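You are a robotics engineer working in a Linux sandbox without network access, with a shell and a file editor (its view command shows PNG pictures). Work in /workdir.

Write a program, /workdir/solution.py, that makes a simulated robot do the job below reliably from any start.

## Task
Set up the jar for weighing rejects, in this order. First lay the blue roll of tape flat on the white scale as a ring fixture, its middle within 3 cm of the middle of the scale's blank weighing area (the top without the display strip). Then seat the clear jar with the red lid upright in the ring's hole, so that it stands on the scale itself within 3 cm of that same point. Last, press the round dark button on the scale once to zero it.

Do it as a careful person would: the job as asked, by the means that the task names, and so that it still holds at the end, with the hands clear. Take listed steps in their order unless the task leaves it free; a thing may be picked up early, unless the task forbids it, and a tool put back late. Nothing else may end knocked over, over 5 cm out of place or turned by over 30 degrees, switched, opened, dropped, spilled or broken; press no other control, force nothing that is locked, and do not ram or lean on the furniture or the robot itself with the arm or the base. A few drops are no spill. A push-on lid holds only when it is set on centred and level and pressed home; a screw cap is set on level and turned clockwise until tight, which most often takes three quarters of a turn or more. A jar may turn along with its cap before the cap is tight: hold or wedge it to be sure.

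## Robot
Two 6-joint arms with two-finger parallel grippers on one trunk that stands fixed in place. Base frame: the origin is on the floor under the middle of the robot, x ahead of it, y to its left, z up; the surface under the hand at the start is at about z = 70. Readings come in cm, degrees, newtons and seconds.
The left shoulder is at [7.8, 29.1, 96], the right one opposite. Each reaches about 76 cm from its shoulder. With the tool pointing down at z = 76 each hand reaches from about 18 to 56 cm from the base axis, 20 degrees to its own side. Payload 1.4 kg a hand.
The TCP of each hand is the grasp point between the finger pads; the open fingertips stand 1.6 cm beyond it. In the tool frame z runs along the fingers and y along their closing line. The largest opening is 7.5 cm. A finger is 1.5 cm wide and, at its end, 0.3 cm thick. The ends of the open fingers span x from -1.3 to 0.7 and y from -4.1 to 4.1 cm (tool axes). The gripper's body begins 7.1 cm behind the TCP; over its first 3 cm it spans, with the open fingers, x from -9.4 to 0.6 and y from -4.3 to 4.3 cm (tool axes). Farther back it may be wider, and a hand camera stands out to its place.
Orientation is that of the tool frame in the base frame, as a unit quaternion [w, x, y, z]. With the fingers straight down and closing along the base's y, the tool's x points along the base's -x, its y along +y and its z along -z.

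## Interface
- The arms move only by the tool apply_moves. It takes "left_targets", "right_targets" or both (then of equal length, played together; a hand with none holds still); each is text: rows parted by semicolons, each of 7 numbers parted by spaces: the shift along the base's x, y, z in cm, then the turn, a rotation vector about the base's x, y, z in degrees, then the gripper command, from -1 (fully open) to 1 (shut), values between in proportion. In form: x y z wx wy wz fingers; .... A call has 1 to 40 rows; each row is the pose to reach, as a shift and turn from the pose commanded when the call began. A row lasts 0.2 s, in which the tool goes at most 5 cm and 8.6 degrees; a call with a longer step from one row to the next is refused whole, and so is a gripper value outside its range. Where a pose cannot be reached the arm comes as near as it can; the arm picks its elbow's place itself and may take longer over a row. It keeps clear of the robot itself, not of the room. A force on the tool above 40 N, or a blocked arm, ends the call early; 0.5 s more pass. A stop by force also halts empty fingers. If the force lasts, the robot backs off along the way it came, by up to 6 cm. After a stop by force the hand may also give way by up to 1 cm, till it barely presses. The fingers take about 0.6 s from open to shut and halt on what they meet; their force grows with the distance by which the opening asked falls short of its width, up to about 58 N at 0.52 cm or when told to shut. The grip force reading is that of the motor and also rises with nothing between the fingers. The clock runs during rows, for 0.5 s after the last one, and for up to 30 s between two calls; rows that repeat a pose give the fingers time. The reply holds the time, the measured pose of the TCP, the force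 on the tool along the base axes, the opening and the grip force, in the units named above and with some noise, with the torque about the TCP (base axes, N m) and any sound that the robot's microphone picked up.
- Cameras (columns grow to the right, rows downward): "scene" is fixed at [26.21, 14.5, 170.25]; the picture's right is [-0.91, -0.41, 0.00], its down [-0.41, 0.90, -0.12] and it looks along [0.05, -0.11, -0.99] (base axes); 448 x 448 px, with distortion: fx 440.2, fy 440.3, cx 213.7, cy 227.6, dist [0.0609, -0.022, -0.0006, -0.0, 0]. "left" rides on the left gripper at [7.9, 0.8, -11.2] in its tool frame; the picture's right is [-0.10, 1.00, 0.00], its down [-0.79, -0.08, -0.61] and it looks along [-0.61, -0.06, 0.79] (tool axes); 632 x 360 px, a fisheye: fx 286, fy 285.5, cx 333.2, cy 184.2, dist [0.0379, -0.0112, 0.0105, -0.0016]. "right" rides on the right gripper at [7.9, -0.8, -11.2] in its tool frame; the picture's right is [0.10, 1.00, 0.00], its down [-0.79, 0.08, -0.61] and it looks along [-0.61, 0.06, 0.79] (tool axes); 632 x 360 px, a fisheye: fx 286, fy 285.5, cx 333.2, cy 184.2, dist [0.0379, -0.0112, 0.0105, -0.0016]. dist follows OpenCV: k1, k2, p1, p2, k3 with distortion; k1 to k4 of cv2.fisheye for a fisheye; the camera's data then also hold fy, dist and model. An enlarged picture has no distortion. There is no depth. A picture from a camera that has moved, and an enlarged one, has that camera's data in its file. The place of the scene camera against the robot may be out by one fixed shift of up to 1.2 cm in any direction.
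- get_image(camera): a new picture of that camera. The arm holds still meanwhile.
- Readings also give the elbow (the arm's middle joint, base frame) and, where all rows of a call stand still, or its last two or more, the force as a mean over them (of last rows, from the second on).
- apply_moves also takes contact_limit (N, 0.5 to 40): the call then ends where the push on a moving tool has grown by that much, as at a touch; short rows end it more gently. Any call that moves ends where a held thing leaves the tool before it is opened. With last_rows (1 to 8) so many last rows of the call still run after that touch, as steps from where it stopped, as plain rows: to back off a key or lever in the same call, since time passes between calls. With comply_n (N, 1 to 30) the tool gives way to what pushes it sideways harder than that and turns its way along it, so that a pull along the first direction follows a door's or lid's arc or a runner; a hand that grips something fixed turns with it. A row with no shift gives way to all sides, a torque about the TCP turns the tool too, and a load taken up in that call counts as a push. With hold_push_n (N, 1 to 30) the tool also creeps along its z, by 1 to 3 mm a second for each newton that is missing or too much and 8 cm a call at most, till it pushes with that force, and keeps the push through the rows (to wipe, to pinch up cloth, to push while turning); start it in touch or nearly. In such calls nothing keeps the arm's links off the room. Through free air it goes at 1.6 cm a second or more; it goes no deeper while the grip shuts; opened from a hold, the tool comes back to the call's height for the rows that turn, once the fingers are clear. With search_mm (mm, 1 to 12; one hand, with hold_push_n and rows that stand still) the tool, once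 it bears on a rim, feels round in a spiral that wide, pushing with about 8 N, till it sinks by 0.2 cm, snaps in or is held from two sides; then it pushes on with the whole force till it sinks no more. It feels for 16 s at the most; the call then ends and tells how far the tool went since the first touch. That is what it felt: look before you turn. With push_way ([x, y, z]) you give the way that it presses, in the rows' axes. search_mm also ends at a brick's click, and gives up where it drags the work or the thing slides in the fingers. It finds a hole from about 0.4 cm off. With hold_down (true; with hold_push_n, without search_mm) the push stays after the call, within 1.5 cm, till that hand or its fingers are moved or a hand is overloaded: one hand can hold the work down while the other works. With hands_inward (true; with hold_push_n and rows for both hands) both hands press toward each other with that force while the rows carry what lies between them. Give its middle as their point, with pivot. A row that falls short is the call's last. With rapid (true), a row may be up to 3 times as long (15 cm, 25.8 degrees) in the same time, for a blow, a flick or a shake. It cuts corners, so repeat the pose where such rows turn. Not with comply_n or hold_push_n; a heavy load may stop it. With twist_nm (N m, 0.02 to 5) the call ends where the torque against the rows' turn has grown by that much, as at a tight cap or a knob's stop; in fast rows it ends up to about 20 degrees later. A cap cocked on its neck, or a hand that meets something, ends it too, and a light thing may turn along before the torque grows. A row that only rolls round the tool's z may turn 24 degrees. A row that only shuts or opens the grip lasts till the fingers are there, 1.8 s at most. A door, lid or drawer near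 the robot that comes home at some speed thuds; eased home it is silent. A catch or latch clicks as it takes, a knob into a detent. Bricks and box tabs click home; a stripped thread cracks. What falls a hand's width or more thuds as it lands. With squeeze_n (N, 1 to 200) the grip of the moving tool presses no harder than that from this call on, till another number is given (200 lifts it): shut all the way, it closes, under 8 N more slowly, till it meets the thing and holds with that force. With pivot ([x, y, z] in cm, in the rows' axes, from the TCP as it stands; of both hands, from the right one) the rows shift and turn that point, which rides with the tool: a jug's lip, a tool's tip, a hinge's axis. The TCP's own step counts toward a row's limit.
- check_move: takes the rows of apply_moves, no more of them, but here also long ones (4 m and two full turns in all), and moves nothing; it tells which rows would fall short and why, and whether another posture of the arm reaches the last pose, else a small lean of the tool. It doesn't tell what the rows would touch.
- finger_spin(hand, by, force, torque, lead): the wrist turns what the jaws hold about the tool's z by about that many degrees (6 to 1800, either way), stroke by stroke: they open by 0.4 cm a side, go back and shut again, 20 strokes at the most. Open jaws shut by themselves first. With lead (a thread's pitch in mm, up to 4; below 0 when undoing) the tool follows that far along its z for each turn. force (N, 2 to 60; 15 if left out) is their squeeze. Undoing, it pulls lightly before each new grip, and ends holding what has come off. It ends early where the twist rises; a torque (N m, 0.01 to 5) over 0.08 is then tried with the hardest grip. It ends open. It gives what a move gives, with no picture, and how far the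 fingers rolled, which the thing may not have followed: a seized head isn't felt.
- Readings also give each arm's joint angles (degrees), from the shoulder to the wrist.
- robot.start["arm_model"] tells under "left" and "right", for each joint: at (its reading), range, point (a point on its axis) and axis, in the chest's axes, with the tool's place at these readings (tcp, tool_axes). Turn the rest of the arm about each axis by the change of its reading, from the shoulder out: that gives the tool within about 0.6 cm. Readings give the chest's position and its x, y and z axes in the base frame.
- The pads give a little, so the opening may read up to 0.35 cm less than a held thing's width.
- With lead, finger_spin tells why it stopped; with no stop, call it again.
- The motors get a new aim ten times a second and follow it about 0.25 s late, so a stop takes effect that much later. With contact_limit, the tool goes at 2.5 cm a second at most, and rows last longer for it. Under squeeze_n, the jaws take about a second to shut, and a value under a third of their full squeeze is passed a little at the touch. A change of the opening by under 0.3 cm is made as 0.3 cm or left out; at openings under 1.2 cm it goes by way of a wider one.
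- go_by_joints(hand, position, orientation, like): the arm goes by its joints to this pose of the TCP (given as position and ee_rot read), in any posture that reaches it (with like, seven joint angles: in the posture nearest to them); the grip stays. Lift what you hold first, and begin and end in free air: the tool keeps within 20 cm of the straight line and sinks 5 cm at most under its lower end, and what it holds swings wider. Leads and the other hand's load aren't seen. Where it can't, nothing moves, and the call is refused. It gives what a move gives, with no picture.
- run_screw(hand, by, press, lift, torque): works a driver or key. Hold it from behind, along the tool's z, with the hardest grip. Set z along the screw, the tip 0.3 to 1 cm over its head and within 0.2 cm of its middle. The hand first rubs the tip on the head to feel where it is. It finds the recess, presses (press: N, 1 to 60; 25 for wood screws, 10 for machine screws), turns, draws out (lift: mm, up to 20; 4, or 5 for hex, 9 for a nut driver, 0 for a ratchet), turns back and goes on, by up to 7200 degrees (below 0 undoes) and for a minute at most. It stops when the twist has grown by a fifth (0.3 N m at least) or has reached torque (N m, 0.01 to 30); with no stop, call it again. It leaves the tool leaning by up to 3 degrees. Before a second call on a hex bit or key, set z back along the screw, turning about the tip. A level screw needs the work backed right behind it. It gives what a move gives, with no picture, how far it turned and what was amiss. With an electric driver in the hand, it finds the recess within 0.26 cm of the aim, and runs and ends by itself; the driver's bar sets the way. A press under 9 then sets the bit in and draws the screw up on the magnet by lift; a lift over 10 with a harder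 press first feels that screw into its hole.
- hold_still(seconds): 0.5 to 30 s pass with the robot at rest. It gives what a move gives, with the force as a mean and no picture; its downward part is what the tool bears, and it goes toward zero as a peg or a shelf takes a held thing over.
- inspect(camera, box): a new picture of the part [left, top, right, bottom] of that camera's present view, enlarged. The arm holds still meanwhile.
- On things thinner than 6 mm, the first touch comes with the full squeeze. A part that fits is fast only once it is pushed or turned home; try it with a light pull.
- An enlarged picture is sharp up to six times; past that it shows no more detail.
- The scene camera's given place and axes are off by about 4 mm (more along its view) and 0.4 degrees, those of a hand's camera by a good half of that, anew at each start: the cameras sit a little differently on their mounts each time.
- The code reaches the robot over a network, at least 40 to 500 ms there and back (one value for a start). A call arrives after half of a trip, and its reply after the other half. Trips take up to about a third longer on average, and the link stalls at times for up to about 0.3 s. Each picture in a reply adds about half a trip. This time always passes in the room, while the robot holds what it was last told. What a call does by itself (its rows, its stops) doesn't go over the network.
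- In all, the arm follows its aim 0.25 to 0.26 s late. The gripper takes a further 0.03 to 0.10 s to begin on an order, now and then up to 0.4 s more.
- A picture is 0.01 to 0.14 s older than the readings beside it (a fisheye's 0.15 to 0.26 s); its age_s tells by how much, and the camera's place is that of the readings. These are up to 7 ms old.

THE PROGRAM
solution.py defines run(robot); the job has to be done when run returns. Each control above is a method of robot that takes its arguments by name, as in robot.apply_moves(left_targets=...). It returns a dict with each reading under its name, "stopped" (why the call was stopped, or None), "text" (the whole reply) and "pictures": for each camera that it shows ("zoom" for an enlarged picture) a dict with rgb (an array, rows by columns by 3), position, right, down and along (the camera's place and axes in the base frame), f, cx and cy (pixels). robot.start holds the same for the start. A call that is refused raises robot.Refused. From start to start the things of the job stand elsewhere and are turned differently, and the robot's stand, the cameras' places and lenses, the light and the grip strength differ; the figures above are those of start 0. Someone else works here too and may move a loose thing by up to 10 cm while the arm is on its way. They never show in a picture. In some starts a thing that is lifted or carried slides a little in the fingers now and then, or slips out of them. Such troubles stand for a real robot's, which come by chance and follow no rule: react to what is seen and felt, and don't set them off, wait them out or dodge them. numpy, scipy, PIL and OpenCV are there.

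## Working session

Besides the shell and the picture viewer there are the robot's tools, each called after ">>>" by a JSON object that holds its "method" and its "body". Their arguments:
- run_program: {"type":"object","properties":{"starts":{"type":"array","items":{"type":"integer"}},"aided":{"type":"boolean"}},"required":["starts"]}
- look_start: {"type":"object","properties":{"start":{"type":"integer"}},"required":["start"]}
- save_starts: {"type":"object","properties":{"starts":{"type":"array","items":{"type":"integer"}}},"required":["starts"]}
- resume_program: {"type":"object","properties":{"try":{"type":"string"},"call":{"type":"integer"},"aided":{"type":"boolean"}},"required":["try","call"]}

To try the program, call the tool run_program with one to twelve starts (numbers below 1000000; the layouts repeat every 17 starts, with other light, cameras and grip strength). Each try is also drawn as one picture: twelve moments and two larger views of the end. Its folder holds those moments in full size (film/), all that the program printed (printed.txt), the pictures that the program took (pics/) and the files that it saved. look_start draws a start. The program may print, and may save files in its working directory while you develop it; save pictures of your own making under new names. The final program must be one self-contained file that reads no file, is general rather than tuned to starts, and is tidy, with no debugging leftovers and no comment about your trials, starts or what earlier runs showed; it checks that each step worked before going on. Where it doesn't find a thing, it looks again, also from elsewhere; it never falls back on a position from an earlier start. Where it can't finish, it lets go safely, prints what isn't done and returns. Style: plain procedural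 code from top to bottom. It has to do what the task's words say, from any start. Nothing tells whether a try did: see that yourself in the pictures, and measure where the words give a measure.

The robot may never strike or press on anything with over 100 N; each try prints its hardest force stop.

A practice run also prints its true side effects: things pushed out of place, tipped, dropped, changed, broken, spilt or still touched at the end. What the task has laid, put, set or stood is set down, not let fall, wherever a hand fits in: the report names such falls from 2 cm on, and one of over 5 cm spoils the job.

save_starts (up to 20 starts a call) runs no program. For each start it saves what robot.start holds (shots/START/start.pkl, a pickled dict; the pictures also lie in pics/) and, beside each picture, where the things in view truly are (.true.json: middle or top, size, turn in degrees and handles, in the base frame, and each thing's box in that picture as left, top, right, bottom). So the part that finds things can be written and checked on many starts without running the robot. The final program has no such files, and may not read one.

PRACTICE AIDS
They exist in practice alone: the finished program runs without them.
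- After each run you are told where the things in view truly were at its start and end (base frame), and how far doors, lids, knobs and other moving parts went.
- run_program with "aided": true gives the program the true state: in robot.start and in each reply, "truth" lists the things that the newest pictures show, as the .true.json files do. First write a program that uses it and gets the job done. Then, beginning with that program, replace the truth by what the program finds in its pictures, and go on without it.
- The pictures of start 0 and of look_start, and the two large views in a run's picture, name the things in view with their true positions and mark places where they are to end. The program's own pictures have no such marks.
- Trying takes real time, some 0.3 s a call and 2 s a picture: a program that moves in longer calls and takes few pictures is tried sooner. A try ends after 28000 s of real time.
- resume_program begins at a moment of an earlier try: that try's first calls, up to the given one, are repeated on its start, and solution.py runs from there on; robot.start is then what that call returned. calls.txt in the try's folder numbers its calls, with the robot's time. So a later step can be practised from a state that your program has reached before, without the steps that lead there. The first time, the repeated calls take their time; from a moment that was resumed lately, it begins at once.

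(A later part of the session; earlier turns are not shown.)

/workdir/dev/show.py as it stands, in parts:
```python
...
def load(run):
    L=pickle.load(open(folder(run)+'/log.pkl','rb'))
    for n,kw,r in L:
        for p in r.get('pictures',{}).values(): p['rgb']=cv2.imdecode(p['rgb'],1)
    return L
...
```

>>> {"method": "run_program", "body": {"starts": [306,307,308,309,310,311,312,313,314,315,316,317]}}

```text
start 306: the program ran to its end; ended at 137 s after 112 calls; force stops 0; side effects: none; picture: runs/037_start306/film.png
truly, at the start (base frame, cm): masking tape middle [35.5, -23.3, 71.2], turned 160.0 degrees; kitchen scale pan top [46.8, 2.0, 71.8], turned -90.0 degrees; reject jar middle [45.7, 36.7, 74.4], turned -119.0 degrees; kitchen scale tare button middle [36.4, -3.5, 71.9], slid to -0.0 (shut 0.0, open 0.2); kitchen scale middle [45.0, 2.0, 70.9], turned -90.0 degrees; jar lid middle [45.7, 36.7, 78.4], turned -119.0 degrees; rubber stamp middle [63.0, 22.0, 73.4], turned -95.0 degrees
truly, at the end (base frame, cm): masking tape middle [46.8, 2.1, 73.0], turned -173.0 degrees; kitchen scale pan top [46.8, 2.0, 71.8], turned -90.0 degrees; reject jar middle [46.9, 1.8, 76.2], turned -165.0 degrees; kitchen scale tare button middle [36.4, -3.5, 71.9], slid to -0.0 (shut 0.0, open 0.2); jar lid middle [46.9, 1.8, 80.2], turned -165.0 degrees; desk lamp middle [67.5, 31.6, 92.8], turned 20.0 degrees; rubber stamp middle [63.0, 22.0, 73.4], turned -95.0 degrees; kitchen scale middle [45.0, 2.0, 70.9], turned -90.0 degrees; green parts tray middle [66.5, -31.0, 71.7], turned 84.0 degrees
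truly, parts that move: kitchen scale tare button slides from 0 (shut) to 2 (open) mm: -0 at the start, -0 to 2 on the way, -0 at the end; cord lock button slides from 0 (shut) to 3 (open) mm: -0 at the start, -0 to -0 on the way, -0 at the end; desk lamp switch slides from 0 (shut) to 2 (open) mm: -0 at the start, -0 to -0 on the way, -0 at the end
Done.

start 307: the program ran to its end; ended at 123 s after 117 calls; force stops 0; side effects: none; picture: runs/037_start307/film.png
truly, at the start (base frame, cm): masking tape middle [42.9, -37.7, 71.2], turned -173.0 degrees; kitchen scale pan top [41.8, -3.0, 71.8], turned -90.0 degrees; reject jar middle [33.0, 11.0, 74.4], turned -62.0 degrees; kitchen scale tare button middle [31.4, -8.5, 71.9], slid to -0.0 (shut 0.0, open 0.2); jar lid middle [33.0, 11.0, 78.4], turned -62.0 degrees; kitchen scale middle [40.0, -3.0, 70.9], turned -90.0 degrees; rubber stamp middle [58.0, 17.0, 73.4], turned -95.0 degrees; white parts tray middle [60.5, -55.0, 71.5], turned 93.0 degrees; desk lamp middle [62.5, 26.6, 92.8], turned 20.0 degrees
truly, at the end (base frame, cm): masking tape middle [41.9, -2.6, 73.0], turned -127.0 degrees; kitchen scale pan top [41.8, -3.0, 71.8], turned -90.0 degrees; reject jar middle [41.7, -2.6, 76.2], turned -75.0 degrees; kitchen scale tare button middle [31.4, -8.5, 71.9], slid to -0.0 (shut 0.0, open 0.2); desk lamp middle [62.5, 26.6, 92.8], turned 20.0 degrees; jar lid middle [41.7, -2.6, 80.2], turned -75.0 degrees; rubber stamp middle [58.0, 17.0, 73.4], turned -95.0 degrees; kitchen scale middle [40.0, -3.0, 70.9], turned -90.0 degrees; green parts tray middle [61.5, -36.0, 71.7], turned 84.0 degrees; desk lamp switch middle [64.4, 34.9, 72.2], slid to -0.0 (shut 0.0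, open 0.2); white parts tray middle [60.5, -55.0, 71.5], turned 93.0 degrees
truly, parts that move: kitchen scale tare button slides from 0 (shut) to 2 (open) mm: -0 at the start, -0 to 2 on the way, -0 at the end; desk lamp switch slides from 0 (shut) to 2 (open) mm: -0 at the start, -0 to -0 on the way, -0 at the end; cord lock button slides from 0 (shut) to 3 (open) mm: -0 at the start, -0 to -0 on the way, -0 at the end
Done.

start 308: the program ran to its end; ended at 126 s after 109 calls; force stops 0; side effects: none; picture: runs/037_start308/film.png
truly, at the start (base frame, cm): masking tape middle [33.0, -21.9, 71.2], turned 0.0 degrees; kitchen scale pan top [41.8, 2.0, 71.8], turned -90.0 degrees; reject jar middle [32.8, 30.2, 74.4], turned -146.0 degrees; kitchen scale tare button middle [31.4, -3.5, 71.9], slid to -0.0 (shut 0.0, open 0.2); jar lid middle [32.8, 30.2, 78.4], turned -146.0 degrees; kitchen scale middle [40.0, 2.0, 70.9], turned -90.0 degrees; rubber stamp middle [58.0, 22.0, 73.4], turned -95.0 degrees; desk lamp middle [62.5, 31.6, 92.8], turned 20.0 degrees; green parts tray middle [61.5, -31.0, 71.7], turned 84.0 degrees
truly, at the end (base frame, cm): masking tape middle [41.8, 2.2, 73.0], turned 16.0 degrees; kitchen scale pan top [41.8, 2.0, 71.8], turned -90.0 degrees; reject jar middle [41.6, 2.1, 76.2], turned 169.0 degrees; kitchen scale tare button middle [31.4, -3.5, 71.9], slid to -0.0 (shut 0.0, open 0.2); desk lamp middle [62.5, 31.6, 92.8], turned 20.0 degrees; jar lid middle [41.6, 2.1, 80.2], turned 169.0 degrees; rubber stamp middle [58.0, 22.0, 73.4], turned -95.0 degrees; green parts tray middle [61.5, -31.0, 71.7], turned 84.0 degrees; kitchen scale middle [40.0, 2.0, 70.9], turned -90.0 degrees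; desk lamp switch middle [64.4, 40.0, 72.2], slid to -0.0 (shut 0.0, open 0.2); white parts tray middle [60.5, -50.0, 71.5], turned 93.0 degrees
truly, parts that move: kitchen scale tare button slides from 0 (shut) to 2 (open) mm: -0 at the start, -0 to 2 on the way, -0 at the end; desk lamp switch slides from 0 (shut) to 2 (open) mm: -0 at the start, -0 to -0 on the way, -0 at the end; cord lock button slides from 0 (shut) to 3 (open) mm: -0 at the start, -0 to -0 on the way, -0 at the end
Done.

start 309: the program ran to its end; ended at 143 s after 109 calls; force stops 0; side effects: none; picture: runs/037_start309/film.png
truly, at the start (base frame, cm): masking tape middle [47.1, -19.7, 71.2], turned -45.0 degrees; kitchen scale pan top [46.8, 7.0, 71.8], turned -90.0 degrees; reject jar middle [44.1, 29.4, 74.4], turned 178.0 degrees; kitchen scale tare button middle [36.4, 1.5, 71.9], slid to -0.0 (shut 0.0, open 0.2); jar lid middle [44.1, 29.4, 78.4], turned 178.0 degrees; rubber stamp middle [63.0, 27.0, 73.4], turned -95.0 degrees; desk lamp middle [67.5, 36.6, 92.8], turned 20.0 degrees; kitchen scale middle [45.0, 7.0, 70.9], turned -90.0 degrees; desk lamp switch middle [69.4, 44.9, 72.2], slid to -0.0 (shut 0.0, open 0.2); index card middle [79.0, 28.0, 70.0], turned -88.0 degrees
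truly, at the end (base frame, cm): masking tape middle [46.7, 7.4, 73.0], turned -1.0 degrees; kitchen scale pan top [46.8, 7.0, 71.8], turned -90.0 degrees; reject jar middle [46.7, 7.4, 76.2], turned 148.0 degrees; kitchen scale tare button middle [36.4, 1.5, 71.9], slid to -0.0 (shut 0.0, open 0.2); jar lid middle [46.7, 7.4, 80.2], turned 148.0 degrees; kitchen scale middle [45.0, 7.0, 70.9], turned -90.0 degrees; desk lamp middle [67.5, 36.6, 92.8], turned 20.0 degrees; rubber stamp middle [63.0, 27.0, 73.4], turned -95.0 degrees; green parts tray middle [66.5, -26.0, 71.7], turned 84.0 degrees; white parts tray middle [65.5, -45.0, 71.5], turned 93.0 degrees
truly, parts that move: kitchen scale tare button slides from 0 (shut) to 2 (open) mm: -0 at the start, -0 to 2 on the way, -0 at the end; desk lamp switch slides from 0 (shut) to 2 (open) mm: -0 at the start, -0 to -0 on the way, -0 at the end
Done.

start 310: the program ran to its end; ended at 108 s after 112 calls; force stops 0; side effects: none; picture: runs/037_start310/film.png
truly, at the start (base frame, cm): masking tape middle [35.0, -25.9, 71.2], turned 148.0 degrees; kitchen scale pan top [46.8, 2.0, 71.8], turned -90.0 degrees; reject jar middle [33.3, 26.7, 74.4], turned -70.0 degrees; kitchen scale tare button middle [36.4, -3.5, 71.9], slid to -0.0 (shut 0.0, open 0.2); jar lid middle [33.3, 26.7, 78.4], turned -71.0 degrees; kitchen scale middle [45.0, 2.0, 70.9], turned -90.0 degrees; green parts tray middle [66.5, -31.0, 71.7], turned 84.0 degrees; rubber stamp middle [63.0, 22.0, 73.4], turned -95.0 degrees
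truly, at the end (base frame, cm): masking tape middle [46.6, 1.7, 73.0], turned 120.0 degrees; kitchen scale pan top [46.8, 2.0, 71.8], turned -90.0 degrees; reject jar middle [47.0, 1.4, 76.2], turned -101.0 degrees; kitchen scale tare button middle [36.4, -3.5, 71.9], slid to -0.0 (shut 0.0, open 0.2); jar lid middle [47.0, 1.4, 80.2], turned -101.0 degrees; desk lamp middle [67.5, 31.6, 92.8], turned 20.0 degrees; rubber stamp middle [63.0, 22.0, 73.4], turned -95.0 degrees; kitchen scale middle [45.0, 2.0, 70.9], turned -90.0 degrees; green parts tray middle [66.5, -31.0, 71.7], turned 84.0 degrees
truly, parts that move: kitchen scale tare button slides from 0 (shut) to 2 (open) mm: -0 at the start, -0 to 2 on the way, -0 at the end; cord lock button slides from 0 (shut) to 3 (open) mm: -0 at the start, -0 to -0 on the way, -0 at the end; desk lamp switch slides from 0 (shut) to 2 (open) mm: -0 at the start, -0 to -0 on the way, -0 at the end
Done.

start 311: the program ran to its end; ended at 271 s after 192 calls; force stops 2, the hardest at 40 N; side effects: none; picture: runs/037_start311/film.png
truly, at the start (base frame, cm): masking tape middle [34.3, -31.6, 71.2], turned 151.0 degrees; kitchen scale pan top [46.8, 2.0, 71.8], turned -90.0 degrees; reject jar middle [30.7, 25.3, 74.4], turned 100.0 degrees; kitchen scale tare button middle [36.4, -3.5, 71.9], slid to -0.0 (shut 0.0, open 0.2); jar lid middle [30.7, 25.3, 78.4], turned 100.0 degrees; kitchen scale middle [45.0, 2.0, 70.9], turned -90.0 degrees; rubber stamp middle [63.0, 22.0, 73.4], turned -95.0 degrees; desk lamp middle [67.5, 31.6, 92.8], turned 20.0 degrees
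truly, at the end (base frame, cm): masking tape middle [46.6, 2.1, 73.0], turned -131.0 degrees; kitchen scale pan top [46.8, 2.0, 71.8], turned -90.0 degrees; reject jar middle [47.0, 1.7, 76.2], turned 129.0 degrees; kitchen scale tare button middle [36.4, -3.5, 71.9], slid to -0.0 (shut 0.0, open 0.2); jar lid middle [47.0, 1.7, 80.2], turned 129.0 degrees; desk lamp middle [67.5, 31.6, 92.8], turned 20.0 degrees; rubber stamp middle [63.0, 22.0, 73.4], turned -95.0 degrees; kitchen scale middle [45.0, 2.0, 70.9], turned -90.0 degrees; green parts tray middle [66.5, -31.0, 71.7], turned 84.0 degrees
truly, parts that move: kitchen scale tare button slides from 0 (shut) to 2 (open) mm: -0 at the start, -0 to 2 on the way, -0 at the end; cord lock button slides from 0 (shut) to 3 (open) mm: -0 at the start, -0 to -0 on the way, -0 at the end; desk lamp switch slides from 0 (shut) to 2 (open) mm: -0 at the start, -0 to -0 on the way, -0 at the end
Done.

start 312: the program ran to its end; ended at 126 s after 109 calls; force stops 0; side effects: none; picture: runs/037_start312/film.png
truly, at the start (base frame, cm): masking tape middle [36.8, -25.7, 71.2], turned -102.0 degrees; kitchen scale pan top [41.8, 2.0, 71.8], turned -90.0 degrees; reject jar middle [34.8, 17.0, 74.4], turned 143.0 degrees; kitchen scale tare button middle [31.4, -3.5, 71.9], slid to -0.0 (shut 0.0, open 0.2); jar lid middle [34.8, 17.0, 78.4], turned 143.0 degrees; kitchen scale middle [40.0, 2.0, 70.9], turned -90.0 degrees; rubber stamp middle [58.0, 22.0, 73.4], turned -95.0 degrees; desk lamp middle [62.5, 31.6, 92.8], turned 20.0 degrees
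truly, at the end (base frame, cm): masking tape middle [42.2, 1.5, 73.0], turned -88.0 degrees; kitchen scale pan top [41.8, 2.0, 71.8], turned -90.0 degrees; reject jar middle [42.2, 1.3, 76.2], turned 127.0 degrees; kitchen scale tare button middle [31.4, -3.5, 71.9], slid to -0.0 (shut 0.0, open 0.2); desk lamp middle [62.5, 31.6, 92.8], turned 20.0 degrees; jar lid middle [42.2, 1.3, 80.2], turned 127.0 degrees; rubber stamp middle [58.0, 22.0, 73.4], turned -95.0 degrees; green parts tray middle [61.5, -31.0, 71.7], turned 84.0 degrees; kitchen scale middle [40.0, 2.0, 70.9], turned -90.0 degrees; desk lamp switch middle [64.4, 40.0, 72.2], slid to -0.0 (shut 0.0, open 0.2); white parts tray middle [60.5, -50.0, 71.5], turned 93.0 degrees
truly, parts that move: kitchen scale tare button slides from 0 (shut) to 2 (open) mm: -0 at the start, -0 to 2 on the way, -0 at the end; desk lamp switch slides from 0 (shut) to 2 (open) mm: -0 at the start, -0 to -0 on the way, -0 at the end; cord lock button slides from 0 (shut) to 3 (open) mm: -0 at the start, -0 to -0 on the way, -0 at the end
Done.

start 313: the program ran to its end; ended at 119 s after 100 calls; force stops 0; side effects: none; picture: runs/037_start313/film.png
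truly, at the start (base frame, cm): masking tape middle [32.3, -19.2, 71.2], turned -111.0 degrees; kitchen scale pan top [41.8, 2.0, 71.8], turned -90.0 degrees; reject jar middle [39.7, 16.5, 74.4], turned 105.0 degrees; kitchen scale tare button middle [31.4, -3.5, 71.9], slid to -0.0 (shut 0.0, open 0.2); jar lid middle [39.7, 16.5, 78.4], turned 105.0 degrees; kitchen scale middle [40.0, 2.0, 70.9], turned -90.0 degrees; green parts tray middle [61.5, -31.0, 71.7], turned 84.0 degrees; rubber stamp middle [58.0, 22.0, 73.4], turned -95.0 degrees; cord lock button middle [70.1, -16.2, 70.8], slid to -0.0 (shut 0.0, open 0.3); desk lamp middle [62.5, 31.6, 92.8], turned 20.0 degrees; finished cord lock middle [70.7, -16.0, 70.8], turned 109.0 degrees; finished cord lock middle [70.8, -19.9, 70.8], turned -167.0 degrees; cord lock button middle [71.0, -20.5, 70.8], slid to -0.0 (shut 0.0, open 0.3); finished cord lock middle [70.9, -12.2, 70.8], turned -132.0 degrees; blue parts tray middle [73.0, -16.0, 71.7], turned 94.0 degrees; cord lock button middle [74.7, -15.3, 70.8], slid to -0.0 (shut 0.0, open 0.3)
truly, at the end (base frame, cm): masking tape middle [41.8, 2.4, 73.0], turned -94.0 degrees; kitchen scale pan top [41.8, 2.0, 71.8], turned -90.0 degrees; reject jar middle [41.7, 2.3, 76.2], turned 75.0 degrees; kitchen scale tare button middle [31.4, -3.5, 71.9], slid to -0.0 (shut 0.0, open 0.2); desk lamp middle [62.5, 31.6, 92.8], turned 20.0 degrees; jar lid middle [41.7, 2.3, 80.2], turned 75.0 degrees; rubber stamp middle [58.0, 22.0, 73.4], turned -95.0 degrees; green parts tray middle [61.5, -31.0, 71.7], turned 84.0 degrees; kitchen scale middle [40.0, 2.0, 70.9], turned -90.0 degrees; desk lamp switch middle [64.4, 39.9, 72.2], slid to -0.0 (shut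 0.0, open 0.2); white parts tray middle [60.5, -50.0, 71.5], turned 93.0 degrees
truly, parts that move: kitchen scale tare button slides from 0 (shut) to 2 (open) mm: -0 at the start, -0 to 2 on the way, -0 at the end; cord lock button slides from 0 (shut) to 3 (open) mm: -0 at the start, -0 to -0 on the way, -0 at the end; desk lamp switch slides from 0 (shut) to 2 (open) mm: -0 at the start, -0 to -0 on the way, -0 at the end
Done.

start 314: the program ran to its end; ended at 148 s after 112 calls; force stops 0; side effects: none; picture: runs/037_start314/film.png
truly, at the start (base frame, cm): masking tape middle [35.4, -17.0, 71.2], turned -87.0 degrees; kitchen scale pan top [41.8, 7.0, 71.8], turned -90.0 degrees; reject jar middle [36.7, 26.2, 74.4], turned -6.0 degrees; kitchen scale tare button middle [31.4, 1.5, 71.9], slid to -0.0 (shut 0.0, open 0.2); jar lid middle [36.7, 26.2, 78.4], turned -6.0 degrees; kitchen scale middle [40.0, 7.0, 70.9], turned -90.0 degrees; green parts tray middle [61.5, -26.0, 71.7], turned 84.0 degrees; rubber stamp middle [58.0, 27.0, 73.4], turned -95.0 degrees; desk lamp middle [62.5, 36.6, 92.8], turned 20.0 degrees; finished cord lock middle [70.9, -7.2, 70.8], turned -132.0 degrees; blue parts tray middle [73.0, -11.0, 71.7], turned 94.0 degrees; finished cord lock middle [75.0, -10.9, 70.8], turned 21.0 degrees; finished cord lock middle [75.1, -7.2, 70.8], turned -84.0 degrees
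truly, at the end (base frame, cm): masking tape middle [42.0, 8.0, 73.0], turned -103.0 degrees; kitchen scale pan top [41.8, 7.0, 71.8], turned -90.0 degrees; reject jar middle [41.9, 7.9, 76.2], turned -36.0 degrees; kitchen scale tare button middle [31.4, 1.5, 71.9], slid to -0.0 (shut 0.0, open 0.2); jar lid middle [41.9, 7.9, 80.2], turned -36.0 degrees; desk lamp middle [62.5, 36.6, 92.8], turned 20.0 degrees; rubber stamp middle [58.0, 27.0, 73.4], turned -95.0 degrees; kitchen scale middle [40.0, 7.0, 70.9], turned -90.0 degrees; green parts tray middle [61.5, -26.0, 71.7], turned 84.0 degrees; white parts tray middle [60.5, -45.0, 71.5], turned 93.0 degrees; desk lamp switch middle [64.4, 44.9, 72.2], slid to -0.0 (shut 0.0, open 0.2)
truly, parts that move: kitchen scale tare button slides from 0 (shut) to 2 (open) mm: -0 at the start, -0 to 2 on the way, -0 at the end; desk lamp switch slides from 0 (shut) to 2 (open) mm: -0 at the start, -0 to -0 on the way, -0 at the end
Done.

start 315: the program ran to its end; ended at 146 s after 115 calls; force stops 0; side effects: none; picture: runs/037_start315/film.png
truly, at the start (base frame, cm): masking tape middle [35.1, -26.8, 71.2], turned -96.0 degrees; kitchen scale pan top [46.8, 7.0, 71.8], turned -90.0 degrees; reject jar middle [34.8, 36.5, 74.4], turned -115.0 degrees; kitchen scale tare button middle [36.4, 1.5, 71.9], slid to -0.0 (shut 0.0, open 0.2); jar lid middle [34.8, 36.5, 78.4], turned -115.0 degrees; kitchen scale middle [45.0, 7.0, 70.9], turned -90.0 degrees
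truly, at the end (base frame, cm): masking tape middle [46.9, 7.0, 73.0], turned -141.0 degrees; kitchen scale pan top [46.8, 7.0, 71.8], turned -90.0 degrees; reject jar middle [46.8, 6.8, 76.2], turned -161.0 degrees; kitchen scale tare button middle [36.4, 1.5, 71.9], slid to -0.0 (shut 0.0, open 0.2); jar lid middle [46.8, 6.8, 80.2], turned -161.0 degrees; kitchen scale middle [45.0, 7.0, 70.9], turned -90.0 degrees; desk lamp middle [67.5, 36.6, 92.8], turned 20.0 degrees; rubber stamp middle [63.0, 27.0, 73.4], turned -95.0 degrees; green parts tray middle [66.5, -26.0, 71.7], turned 84.0 degrees; white parts tray middle [65.5, -45.0, 71.5], turned 93.0 degrees
truly, parts that move: kitchen scale tare button slides from 0 (shut) to 2 (open) mm: -0 at the start, -0 to 2 on the way, -0 at the end; cord lock button slides from 0 (shut) to 3 (open) mm: -0 at the start, -0 to -0 on the way, -0 at the end; desk lamp switch slides from 0 (shut) to 2 (open) mm: -0 at the start, -0 to -0 on the way, -0 at the end
Done.

start 316: the program ran to its end; ended at 120 s after 107 calls; force stops 0; side effects: none; picture: runs/037_start316/film.png
truly, at the start (base frame, cm): masking tape middle [37.1, -16.9, 71.2], turned 134.0 degrees; kitchen scale pan top [46.8, 2.0, 71.8], turned -90.0 degrees; reject jar middle [40.7, 31.6, 74.4], turned -15.0 degrees; kitchen scale tare button middle [36.4, -3.5, 71.9], slid to -0.0 (shut 0.0, open 0.2); jar lid middle [40.7, 31.6, 78.4], turned -15.0 degrees; kitchen scale middle [45.0, 2.0, 70.9], turned -90.0 degrees; rubber stamp middle [63.0, 22.0, 73.4], turned -95.0 degrees; desk lamp middle [67.5, 31.6, 92.8], turned 20.0 degrees
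truly, at the end (base frame, cm): masking tape middle [47.1, 2.5, 73.0], turned 149.0 degrees; kitchen scale pan top [46.8, 2.0, 71.8], turned -90.0 degrees; reject jar middle [47.3, 2.1, 76.2], turned -46.0 degrees; kitchen scale tare button middle [36.4, -3.5, 71.9], slid to -0.0 (shut 0.0, open 0.2); jar lid middle [47.3, 2.1, 80.2], turned -46.0 degrees; desk lamp middle [67.5, 31.6, 92.8], turned 20.0 degrees; kitchen scale middle [45.0, 2.0, 70.9], turned -90.0 degrees; rubber stamp middle [63.0, 22.0, 73.4], turned -95.0 degrees; green parts tray middle [66.5, -31.0, 71.7], turned 84.0 degrees
truly, parts that move: kitchen scale tare button slides from 0 (shut) to 2 (open) mm: -0 at the start, -0 to 2 on the way, -0 at the end; cord lock button slides from 0 (shut) to 3 (open) mm: -0 at the start, -0 to -0 on the way, -0 at the end; desk lamp switch slides from 0 (shut) to 2 (open) mm: -0 at the start, -0 to -0 on the way, -0 at the end
Done.

start 317: the program ran to its end; ended at 159 s after 135 calls; force stops 0; side effects: none; picture: runs/037_start317/film.png
truly, at the start (base frame, cm): masking tape middle [39.1, -35.3, 71.2], turned -3.0 degrees; kitchen scale pan top [36.8, -3.0, 71.8], turned -90.0 degrees; reject jar middle [35.2, 15.1, 74.4], turned 133.0 degrees; kitchen scale tare button middle [26.4, -8.5, 71.9], slid to -0.0 (shut 0.0, open 0.2); jar lid middle [35.2, 15.1, 78.4], turned 133.0 degrees; kitchen scale middle [35.0, -3.0, 70.9], turned -90.0 degrees; rubber stamp middle [53.0, 17.0, 73.4], turned -95.0 degrees; desk lamp middle [57.5, 26.6, 92.8], turned 20.0 degrees; green parts tray middle [56.5, -36.0, 71.7], turned 84.0 degrees; cord lock button middle [65.1, -21.2, 70.8], slid to -0.0 (shut 0.0, open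 0.3); finished cord lock middle [65.8, -24.9, 70.8], turned -167.0 degrees; finished cord lock middle [65.7, -21.0, 70.8], turned 109.0 degrees; finished cord lock middle [65.9, -17.2, 70.8], turned -132.0 degrees; desk lamp switch middle [59.4, 34.9, 72.2], slid to -0.0 (shut 0.0, open 0.2); blue parts tray middle [68.0, -21.0, 71.7], turned 94.0 degrees
truly, at the end (base frame, cm): masking tape middle [36.7, -2.6, 73.0], turned 45.0 degrees; kitchen scale pan top [36.8, -3.0, 71.8], turned -90.0 degrees; reject jar middle [36.9, -2.1, 76.2], turned 118.0 degrees; kitchen scale tare button middle [26.4, -8.5, 71.9], slid to -0.0 (shut 0.0, open 0.2); desk lamp middle [57.5, 26.6, 92.8], turned 20.0 degrees; jar lid middle [36.9, -2.1, 80.2], turned 118.0 degrees; rubber stamp middle [53.0, 17.0, 73.4], turned -95.0 degrees; green parts tray middle [56.5, -36.0, 71.7], turned 84.0 degrees; desk lamp switch middle [59.4, 34.9, 72.2], slid to -0.0 (shut 0.0, open 0.2); kitchen scale middle [35.0, -3.0, 70.9], turned -90.0 degrees; white parts tray middle [55.5, -55.0, 71.5], turned 93.0 degrees; finished cord lock middle [65.8, -24.9, 70.8], turned -167.0 degrees; cord lock button middle [65.1, -21.2, 70.8], slid to -0.0 (shut 0.0, open 0.3); finished cord lock middle [65.7, -21.0, 70.8], turned 109.0 degrees
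truly, parts that move: kitchen scale tare button slides from 0 (shut) to 2 (open) mm: -0 at the start, -0 to 2 on the way, -0 at the end; cord lock button slides from 0 (shut) to 3 (open) mm: -0 at the start, -0 to -0 on the way, -0 at the end; desk lamp switch slides from 0 (shut) to 2 (open) mm: -0 at the start, -0 to -0 on the way, -0 at the end
Done.
```

View /workdir/runs/037_start311/film.png

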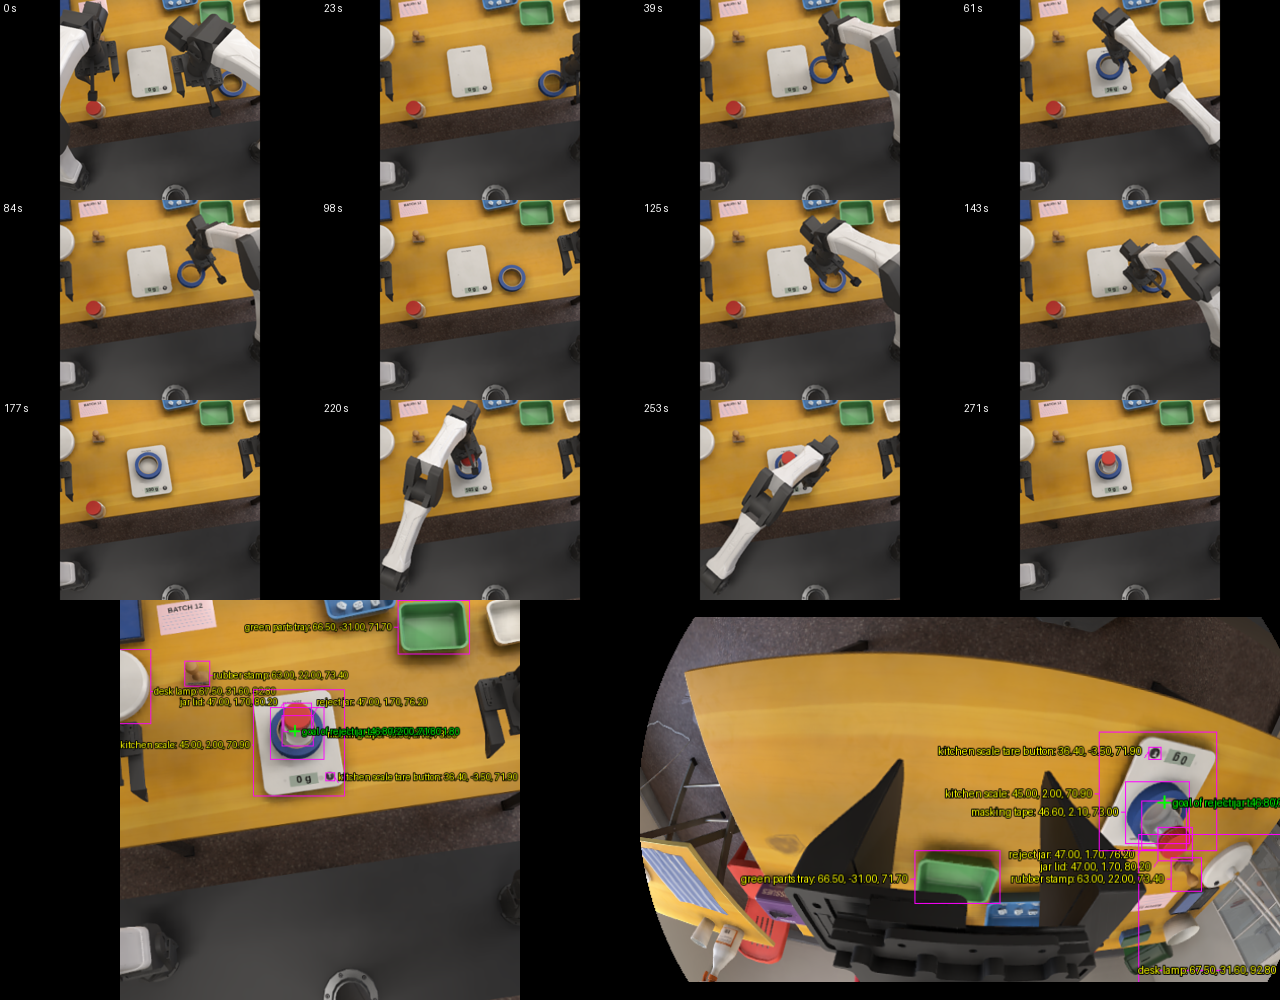

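```bash
cd /workdir && cat > dev/seq.py <<'E'
"""Call list of a plain run with the hand cameras' places."""
import sys, glob, json, numpy as np
d=glob.glob(f'runs/{int(sys.argv[1].split("_")[0]):03d}_start{sys.argv[1].split("_")[1]}')[0]
pics=[p for p in sorted(glob.glob(d+'/pics/*.json')) if '/000_' not in p]; k=0; out=[]; t0=0
for l in open(d+'/calls.txt'):
    n,t,_,name=l.split()[:4]
    if name in('get_image','inspect'):
        p=pics[k]; k+=1; j=json.load(open(p)); b=p.split('/')[-1][:-5]
        out.append(f"{n}[{b}{'' if 'scene' in b or 'zoom' in b else np.round(j['position']).astype(int).tolist()}]".replace(' ',''))
    else: out.append(f"{n}:{float(t)-t0:.1f}")
    t0=float(t)
print(' '.join(out))
E
python dev/seq.py 37_311; echo; python dev/seq.py 37_317
```

```text
1:1.7 2:2.3 3[003_scene] 4[004_left[23,33,106]] 5[005_right[23,-33,106]] 6:2.8 7[007_right[23,-35,97]] 8:2.0 9[010_right[25,-35,88]] 10:1.6 11[012_right[24,-35,86]] 12:1.7 13:1.8 14:1.5 15:3.4 16[019_right[24,-35,83]] 17:2.1 18[021_right[24,-35,86]] 19:2.4 20[024_right[26,-32,86]] 21:2.4 22[026_right[28,-28,86]] 23:2.3 24[029_right[29,-24,86]] 25:2.3 26[031_right[31,-20,87]] 27:2.3 28[034_right[33,-17,87]] 29:2.4 30[036_right[35,-13,88]] 31:2.4 32[039_right[36,-9,88]] 33:2.3 34[041_right[38,-5,88]] 35[042_right[38,-5,88]] 36:1.7 37:1.4 38:1.4 39:1.3 40[048_right[39,-4,86]] 41:1.5 42:1.3 43:1.4 44[053_right[38,-4,85]] 45:2.2 46[056_right[39,-4,86]] 47:1.7 48[058_right[38,-5,87]] 49[059_right[39,-4,87]] 50:1.7 51[062_right[39,-4,89]] 52:2.4 53[064_right[37,-8,90]] 54:2.4 55[067_right[36,-13,90]] 56:2.7 57[069_right[34,-17,90]] 58:2.3 59[072_right[32,-22,89]] 60:1.6 61:1.3 62:1.3 63[076_right[32,-22,86]] 64:1.5 65:1.3 66:1.5 67:1.3 68:2.0 69:1.7 70:2.5 71:2.2 72[088_scene] 73[089_left[23,33,106]] 74[090_right[23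,-32,106]] 75:3.7 76[093_right[28,-17,97]] 77:2.2 78[095_right[29,-15,89]] 79:1.8 80[097_right[29,-15,87]] 81:1.7 82:1.8 83:1.5 84:3.0 85[104_right[29,-15,83]] 86:2.1 87:2.0 88:1.6 89:2.1 90:2.3 91[111_scene] 92[112_left[23,33,106]] 93[113_right[23,-32,106]] 94:3.5 95[115_right[27,-17,97]] 96:2.4 97[118_right[29,-15,89]] 98:1.8 99[120_right[28,-16,86]] 100:1.7 101:1.8 102:1.5 103:3.0 104[126_right[28,-15,83]] 105:2.3 106[128_right[28,-16,86]] 107:2.5 108[131_right[32,-12,88]] 109:2.3 110[133_right[35,-9,88]] 111:2.3 112[135_right[40,-6,88]] 113[136_right[40,-5,88]] 114:1.7 115[139_right[40,-4,87]] 116:1.5 117:1.6 118:1.3 119:2.0 120:1.5 121:2.3 122:3.8 123:1.6 124[149_scene] 125[150_left[23,33,106]] 126[151_right[22,-32,106]] 127:2.5 128[153_left[22,29,100]] 129:1.9 130[155_left[22,28,95]] 131:1.7 132[157_left[23,28,93]] 133:1.7 134:2.3 135:2.2 136:2.7 137[163_left[23,28,86]] 138:2.0 139[165_left[22,28,88]] 140:2.5 141[168_left[25,24,89]] 142:2.3 143[170_left[27,19,89]] 144:2.4 145[172_left[30,15,91]] 146:2.3 147[175_left[32,10,93]] 148:2.4 149[177_left[35,6,93]] 150:2.4 151[179_left[38,1,93]] 152[180_left[38,1,93]] 153:1.7 154[182_left[38,0,93]] 155:1.7 156:1.2 157:1.3 158:1.6 159:1.5 160:1.5 161:1.3 162:1.4 163:1.3 164:1.3 165:2.0 166:1.5 167:2.2 168:2.9 169[199_scene] 170[200_left[23,33,105]] 171[201_right[22,-32,106]] 172:4.9 173[203_left[30,4,97]] 174:2.1 175[205_left[31,3,89]] 176:1.8 177:1.3 178[208_left[31,3,87]] 179:1.6 180:2.0 181:1.3 182:2.1 183:1.5 184:3.2 185[216_scene] 186[217_left[22,33,106]] 187[218_right[22,-32,106]] 188[219_scene] 189[220_zoom] 190[221_scene] 191[222_left[22,33,106]] 192[223_right[22,-32,106]]

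1:2.0 2:1.5 3[003_scene] 4[004_left[23,33,106]] 5[005_right[23,-33,106]] 6:2.7 7[007_right[31,-32,98]] 8:1.8 9[010_right[31,-31,89]] 10:1.3 11[012_right[31,-31,87]] 12:1.4 13:1.1 14:1.4 15:1.3 16:2.7 17[019_right[31,-32,83]] 18:1.8 19[022_right[30,-32,86]] 20:2.0 21[024_right[30,-28,87]] 22:2.0 23[026_right[30,-25,87]] 24:2.0 25[029_right[30,-21,87]] 26:2.0 27[031_right[29,-18,88]] 28:2.0 29[033_right[29,-14,88]] 30:2.1 31[036_right[29,-10,88]] 32:2.0 33[038_right[29,-7,88]] 34[039_right[29,-7,88]] 35:1.9 36[041_right[24,-12,88]] 37:1.9 38:1.1 39[045_right[28,-6,87]] 40:1.2 41:1.4 42:1.0 43:1.1 44:2.1 45:1.3 46:2.1 47:2.7 48[056_scene] 49[057_left[23,33,106]] 50[058_right[23,-33,106]] 51:3.1 52[060_left[29,21,100]] 53:1.7 54[063_left[28,20,95]] 55:1.4 56[065_left[27,20,93]] 57:1.4 58:2.1 59:1.9 60:2.7 61[071_left[27,20,85]] 62:2.1 63[074_left[27,20,88]] 64[075_left[27,20,88]] 65:1.1 66:1.1 67:1.1 68:1.7 69:1.3 70:1.9 71:1.9 72[085_scene] 73[086_left[22,33,106]] 74[087_right[23,-33,106]] 75:2.9 76:3.9 77[091_right[29,0,96]] 78:1.8 79[093_right[30,5,93]] 80:1.4 81[095_right[30,5,91]] 82:1.3 83:2.1 84:2.1 85:2.5 86[101_right[30,5,83]] 87:1.6 88[104_right[29,5,84]] 89:2.1 90[106_right[30,1,88]] 91:2.2 92[108_right[30,-3,90]] 93:2.0 94[111_right[30,-7,90]] 95:2.0 96[113_right[30,-12,90]] 97[114_right[30,-12,90]] 98:1.4 99[116_right[29,-12,89]] 100:1.4 101:1.3 102:1.3 103:1.2 104:1.3 105:1.1 106:1.1 107:1.1 108:2.1 109:1.3 110:1.7 111:1.9 112:2.7 113[133_scene] 114[134_left[22,33,106]] 115[135_right[23,-33,107]] 116:4.1 117[137_left[25,0,96]] 118:1.7 119[139_left[22,-2,89]] 120:1.3 121[142_left[22,-2,86]] 122:1.3 123:1.7 124:1.1 125:1.9 126:1.3 127:3.1 128[150_scene] 129[151_left[22,33,106]] 130[152_right[23,-33,107]] 131[153_scene] 132[154_zoom] 133[155_scene] 134[156_left[22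,33,106]] 135[157_right[23,-33,107]]
```

```bash
cd /workdir && python - <<'E'
from PIL import Image, ImageDraw
L=[('037_start311',k+'_right') for k in ('021','042','048','053','058','097','104','126','128')]+[('037_start317',k) for k in ('071_left','074_left','085_scene')]
m=Image.new('RGB',(3*474,4*270))
for i,(d,k) in enumerate(L):
    im=Image.open(f'runs/{d}/pics/{k}.png').convert('RGB'); im.thumbnail((474,270)); ImageDraw.Draw(im).text((4,4),d[-3:]+' '+k,fill='cyan'); m.paste(im,(474*(i%3),270*(i//3)))
m.save('pics/m1.png')
E
```

```text
(no output)
```

View /workdir/pics/m1.png

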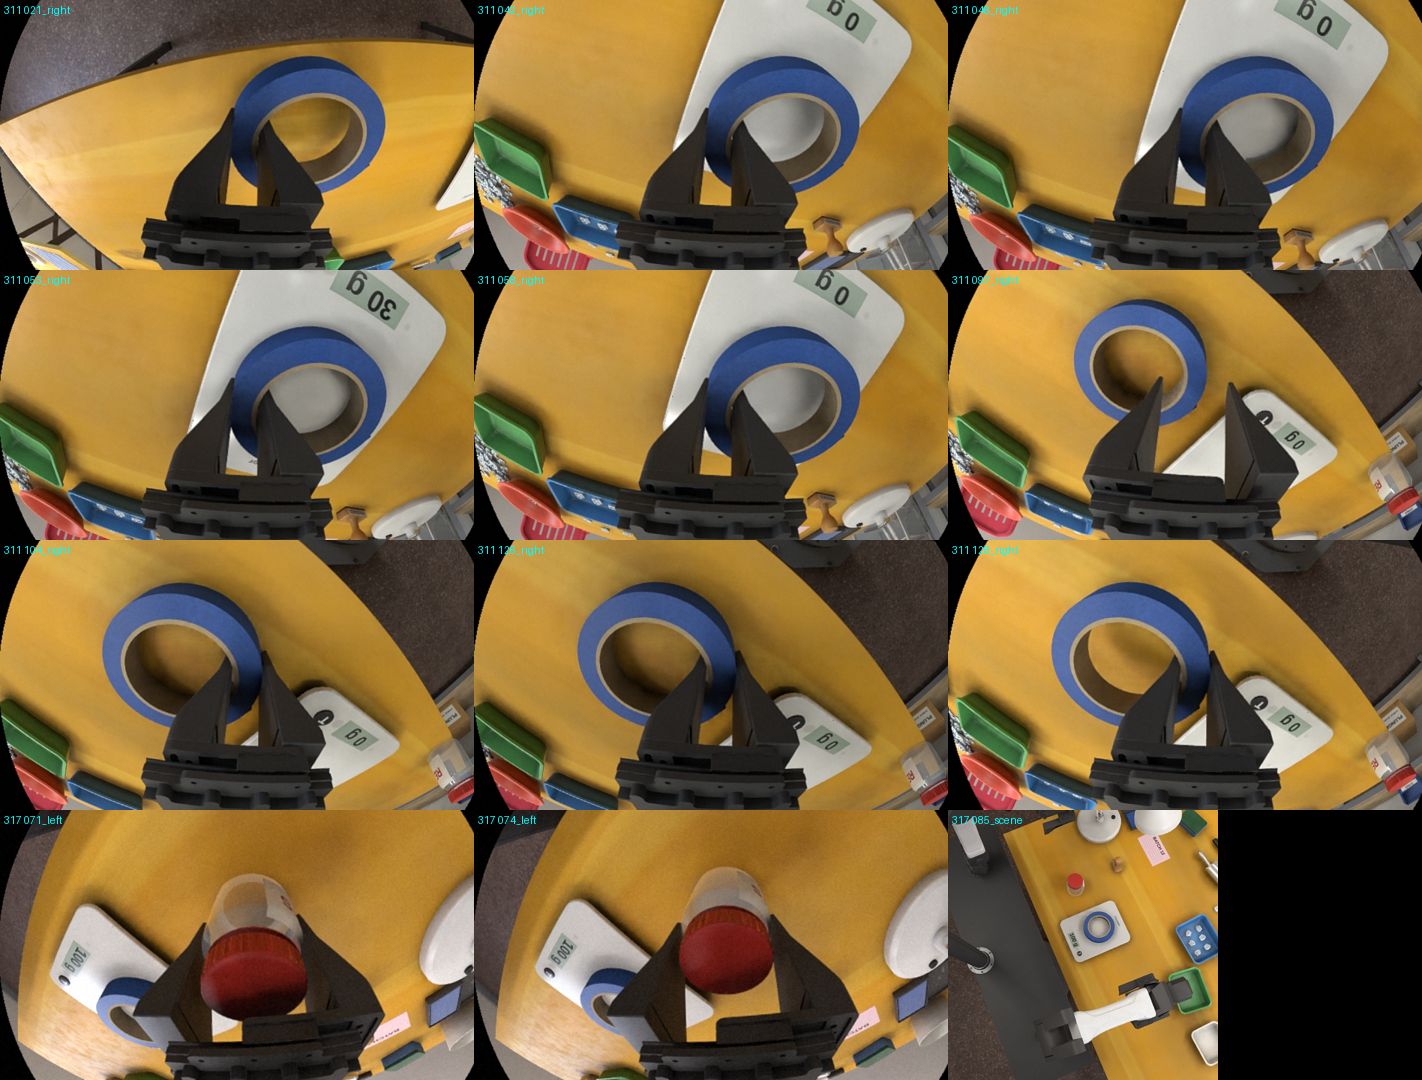

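```bash
cd /workdir && cat > solution.py <<'E'
def run(robot):
    r = robot.start
    print({k: v for k, v in r.items() if k.startswith("right") or k in ("stopped", "heard", "time")})
    print([(t["centre"], t["tilt"]) for t in r.get("truth", []) if t["name"] == "masking tape"])
E
```

```text
(no output)
```

>>> {"method": "resume_program", "body": {"try": "037_start311", "call": 43, "aided": true}}

```text
start 311: the program ran to its end; ended at 59 s after 0 calls; force stops 1, the hardest at 40 N; side effects: tape is still touched; picture: runs/038_start311/film.png
truly, at the start (base frame, cm): masking tape middle [34.3, -31.6, 71.2], turned 151.0 degrees; kitchen scale pan top [46.8, 2.0, 71.8], turned -90.0 degrees; reject jar middle [30.7, 25.3, 74.4], turned 100.0 degrees; kitchen scale tare button middle [36.4, -3.5, 71.9], slid to -0.0 (shut 0.0, open 0.2); jar lid middle [30.7, 25.3, 78.4], turned 100.0 degrees; kitchen scale middle [45.0, 2.0, 70.9], turned -90.0 degrees; rubber stamp middle [63.0, 22.0, 73.4], turned -95.0 degrees; desk lamp middle [67.5, 31.6, 92.8], turned 20.0 degrees
truly, at the end (base frame, cm): masking tape middle [45.4, 1.2, 73.2], turned -180.0 degrees; kitchen scale pan top [46.8, 2.0, 71.8], turned -90.0 degrees; reject jar middle [30.7, 25.3, 74.4], turned 100.0 degrees; kitchen scale tare button middle [36.4, -3.5, 71.9], slid to -0.0 (shut 0.0, open 0.2); kitchen scale middle [45.0, 2.0, 70.9], turned -90.0 degrees; jar lid middle [30.7, 25.3, 78.4], turned 100.0 degrees; rubber stamp middle [63.0, 22.0, 73.4], turned -95.0 degrees; finished cord lock middle [75.9, -12.2, 70.8], turned -132.0 degrees; cord lock button middle [75.1, -16.2, 70.8], slid to -0.0 (shut 0.0, open 0.3); finished cord lock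 middle [75.7, -16.0, 70.8], turned 109.0 degrees; finished cord lock middle [75.8, -19.9, 70.8], turned -167.0 degrees; green parts tray middle [66.5, -31.0, 71.7], turned 84.0 degrees; blue parts tray middle [78.0, -16.0, 71.7], turned 94.0 degrees; cord lock button middle [76.0, -20.5, 70.8], slid to -0.0 (shut 0.0, open 0.3); finished cord lock middle [80.1, -12.2, 70.8], turned -84.0 degrees; finished cord lock middle [80.0, -15.9, 70.8], turned 21.0 degrees
truly, parts that move: kitchen scale tare button slides from 0 (shut) to 2 (open) mm: -0 at the start, -0 to -0 on the way, -0 at the end; cord lock button slides from 0 (shut) to 3 (open) mm: -0 at the start, -0 to -0 on the way, -0 at the end
{'stopped': 'stopped in row 2 (right hand): the force on the tool passed its limit at 40 N (the readings are from after the stop); the commanded pose is now the measured one', 'time': 58.9, 'right_position': [45.98, -1.75, 73.93], 'right_ee_rot': [-0.001, -0.13, 0.992, -0.005], 'right_wrist_force': [2.9, 2.1, -2.3], 'right_torque': [0.03, 0.0, -0.01], 'right_opening': 1.82, 'right_gripper_force': 26.9, 'right_joint angles': [33.8, 81.4, 0.0, 26.9, 72.0, 90.5, 18.8], 'right_elbow': [29.43, -14.39, 99.9], "right joints allow a turn about the tool's z of": [100.0, -140.0]}
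[([45.3, 1.2, 73.2], 2)]
```

>>> {"method": "resume_program", "body": {"try": "037_start311", "call": 47, "aided": true}}

```text
start 311: the program ran to its end; ended at 64 s after 0 calls; force stops 2, the hardest at 40 N; side effects: tape is still touched; picture: runs/039_start311/film.png
truly, at the start (base frame, cm): masking tape middle [34.3, -31.6, 71.2], turned 151.0 degrees; kitchen scale pan top [46.8, 2.0, 71.8], turned -90.0 degrees; reject jar middle [30.7, 25.3, 74.4], turned 100.0 degrees; kitchen scale tare button middle [36.4, -3.5, 71.9], slid to -0.0 (shut 0.0, open 0.2); jar lid middle [30.7, 25.3, 78.4], turned 100.0 degrees; kitchen scale middle [45.0, 2.0, 70.9], turned -90.0 degrees; rubber stamp middle [63.0, 22.0, 73.4], turned -95.0 degrees; desk lamp middle [67.5, 31.6, 92.8], turned 20.0 degrees
truly, at the end (base frame, cm): masking tape middle [45.7, 1.5, 76.4], turned -180.0 degrees; kitchen scale pan top [46.8, 2.0, 71.8], turned -90.0 degrees; reject jar middle [30.7, 25.3, 74.4], turned 100.0 degrees; kitchen scale tare button middle [36.4, -3.5, 71.9], slid to -0.0 (shut 0.0, open 0.2); kitchen scale middle [45.0, 2.0, 70.9], turned -90.0 degrees; jar lid middle [30.7, 25.3, 78.4], turned 100.0 degrees; rubber stamp middle [63.0, 22.0, 73.4], turned -95.0 degrees; finished cord lock middle [75.9, -12.2, 70.8], turned -132.0 degrees; cord lock button middle [75.1, -16.2, 70.8], slid to -0.0 (shut 0.0, open 0.3); finished cord lock middle [75.7, -16.0, 70.8], turned 109.0 degrees; finished cord lock middle [75.8, -19.9, 70.8], turned -167.0 degrees; blue parts tray middle [78.0, -16.0, 71.7], turned 94.0 degrees; green parts tray middle [66.5, -31.0, 71.7], turned 84.0 degrees; cord lock button middle [76.0, -20.5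, 70.8], slid to -0.0 (shut 0.0, open 0.3); finished cord lock middle [80.1, -12.2, 70.8], turned -84.0 degrees; cord lock button middle [79.7, -15.3, 70.8], slid to -0.0 (shut 0.0, open 0.3)
truly, parts that move: kitchen scale tare button slides from 0 (shut) to 2 (open) mm: -0 at the start, -0 to -0 on the way, -0 at the end; cord lock button slides from 0 (shut) to 3 (open) mm: -0 at the start, -0 to -0 on the way, -0 at the end
{'stopped': None, 'time': 63.6, 'right_position': [46.88, -1.26, 77.82], 'right_ee_rot': [0.024, -0.129, 0.991, 0.008], 'right_wrist_force': [-24.9, -16.5, -2.4], 'right_torque': [0.21, -0.23, -0.02], 'right_opening': 1.8, 'right_gripper_force': 26.5, 'right_joint angles': [33.6, 77.2, 0.0, 26.2, 73.9, 90.4, 18.8], 'right_elbow': [29.13, -14.59, 101.9], "right joints allow a turn about the tool's z of": [100.0, -10.0]}
[([45.7, 1.5, 76.4], 1)]
```

>>> {"method": "resume_program", "body": {"try": "037_start311", "call": 86, "aided": true}}

```text
start 311: the program ran to its end; ended at 120 s after 0 calls; force stops 2, the hardest at 40 N; side effects: tape is still touched; picture: runs/040_start311/film.png
truly, at the start (base frame, cm): masking tape middle [34.3, -31.6, 71.2], turned 151.0 degrees; kitchen scale pan top [46.8, 2.0, 71.8], turned -90.0 degrees; reject jar middle [30.7, 25.3, 74.4], turned 100.0 degrees; kitchen scale tare button middle [36.4, -3.5, 71.9], slid to -0.0 (shut 0.0, open 0.2); jar lid middle [30.7, 25.3, 78.4], turned 100.0 degrees; kitchen scale middle [45.0, 2.0, 70.9], turned -90.0 degrees; rubber stamp middle [63.0, 22.0, 73.4], turned -95.0 degrees; desk lamp middle [67.5, 31.6, 92.8], turned 20.0 degrees
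truly, at the end (base frame, cm): masking tape middle [38.6, -15.7, 74.6], turned 160.0 degrees; kitchen scale pan top [46.8, 2.0, 71.8], turned -90.0 degrees; reject jar middle [30.7, 25.3, 74.4], turned 100.0 degrees; kitchen scale tare button middle [36.4, -3.5, 71.9], slid to -0.0 (shut 0.0, open 0.2); kitchen scale middle [45.0, 2.0, 70.9], turned -90.0 degrees; jar lid middle [30.7, 25.3, 78.4], turned 100.0 degrees; green parts tray middle [66.5, -31.0, 71.7], turned 84.0 degrees; desk lamp middle [67.5, 31.6, 92.8], turned 20.0 degrees; cord lock button middle [75.1, -16.2, 70.8], slid to -0.0 (shut 0.0, open 0.3); finished cord lock middle [75.9, -12.2, 70.8], turned -132.0 degrees; rubber stamp middle [63.0, 22.0, 73.4], turned -95.0 degrees; finished cord lock middle [75.7, -16.0, 70.8], turned 109.0 degrees; finished cord lock middle [75.8, -19.9, 70.8], turned -167.0 degrees; cord lock button middle [76.0, -20.5, 70.8], slid to -0.0 (shut 0.0, open 0.3); blue parts tray middle [78.0, -16.0, 71.7], turned 94.0 degrees; finished cord lock middle [80.1, -12.2, 70.8], turned -84.0 degrees
truly, parts that move: kitchen scale tare button slides from 0 (shut) to 2 (open) mm: -0 at the start, -0 to -0 on the way, -0 at the end; cord lock button slides from 0 (shut) to 3 (open) mm: -0 at the start, -0 to -0 on the way, -0 at the end
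{'stopped': None, 'time': 120.0, 'right_position': [35.57, -11.01, 76.13], 'right_ee_rot': [0.026, -0.26, 0.965, 0.002], 'right_wrist_force': [3.7, 2.6, -4.8], 'right_torque': [0.05, 0.02, -0.01], 'right_opening': 1.76, 'right_gripper_force': 27.3, 'right_joint angles': [32.7, 39.6, 0.0, 103.5, 34.0, 90.7, 2.6], 'right_elbow': [21.83, -19.79, 116.3], "right joints allow a turn about the tool's z of": [120.0, -120.0]}
[([38.6, -15.7, 74.6], 1)]
```

```bash
cd /workdir && cp dev/final_c.py solution.py
```

```text
(no output)
```

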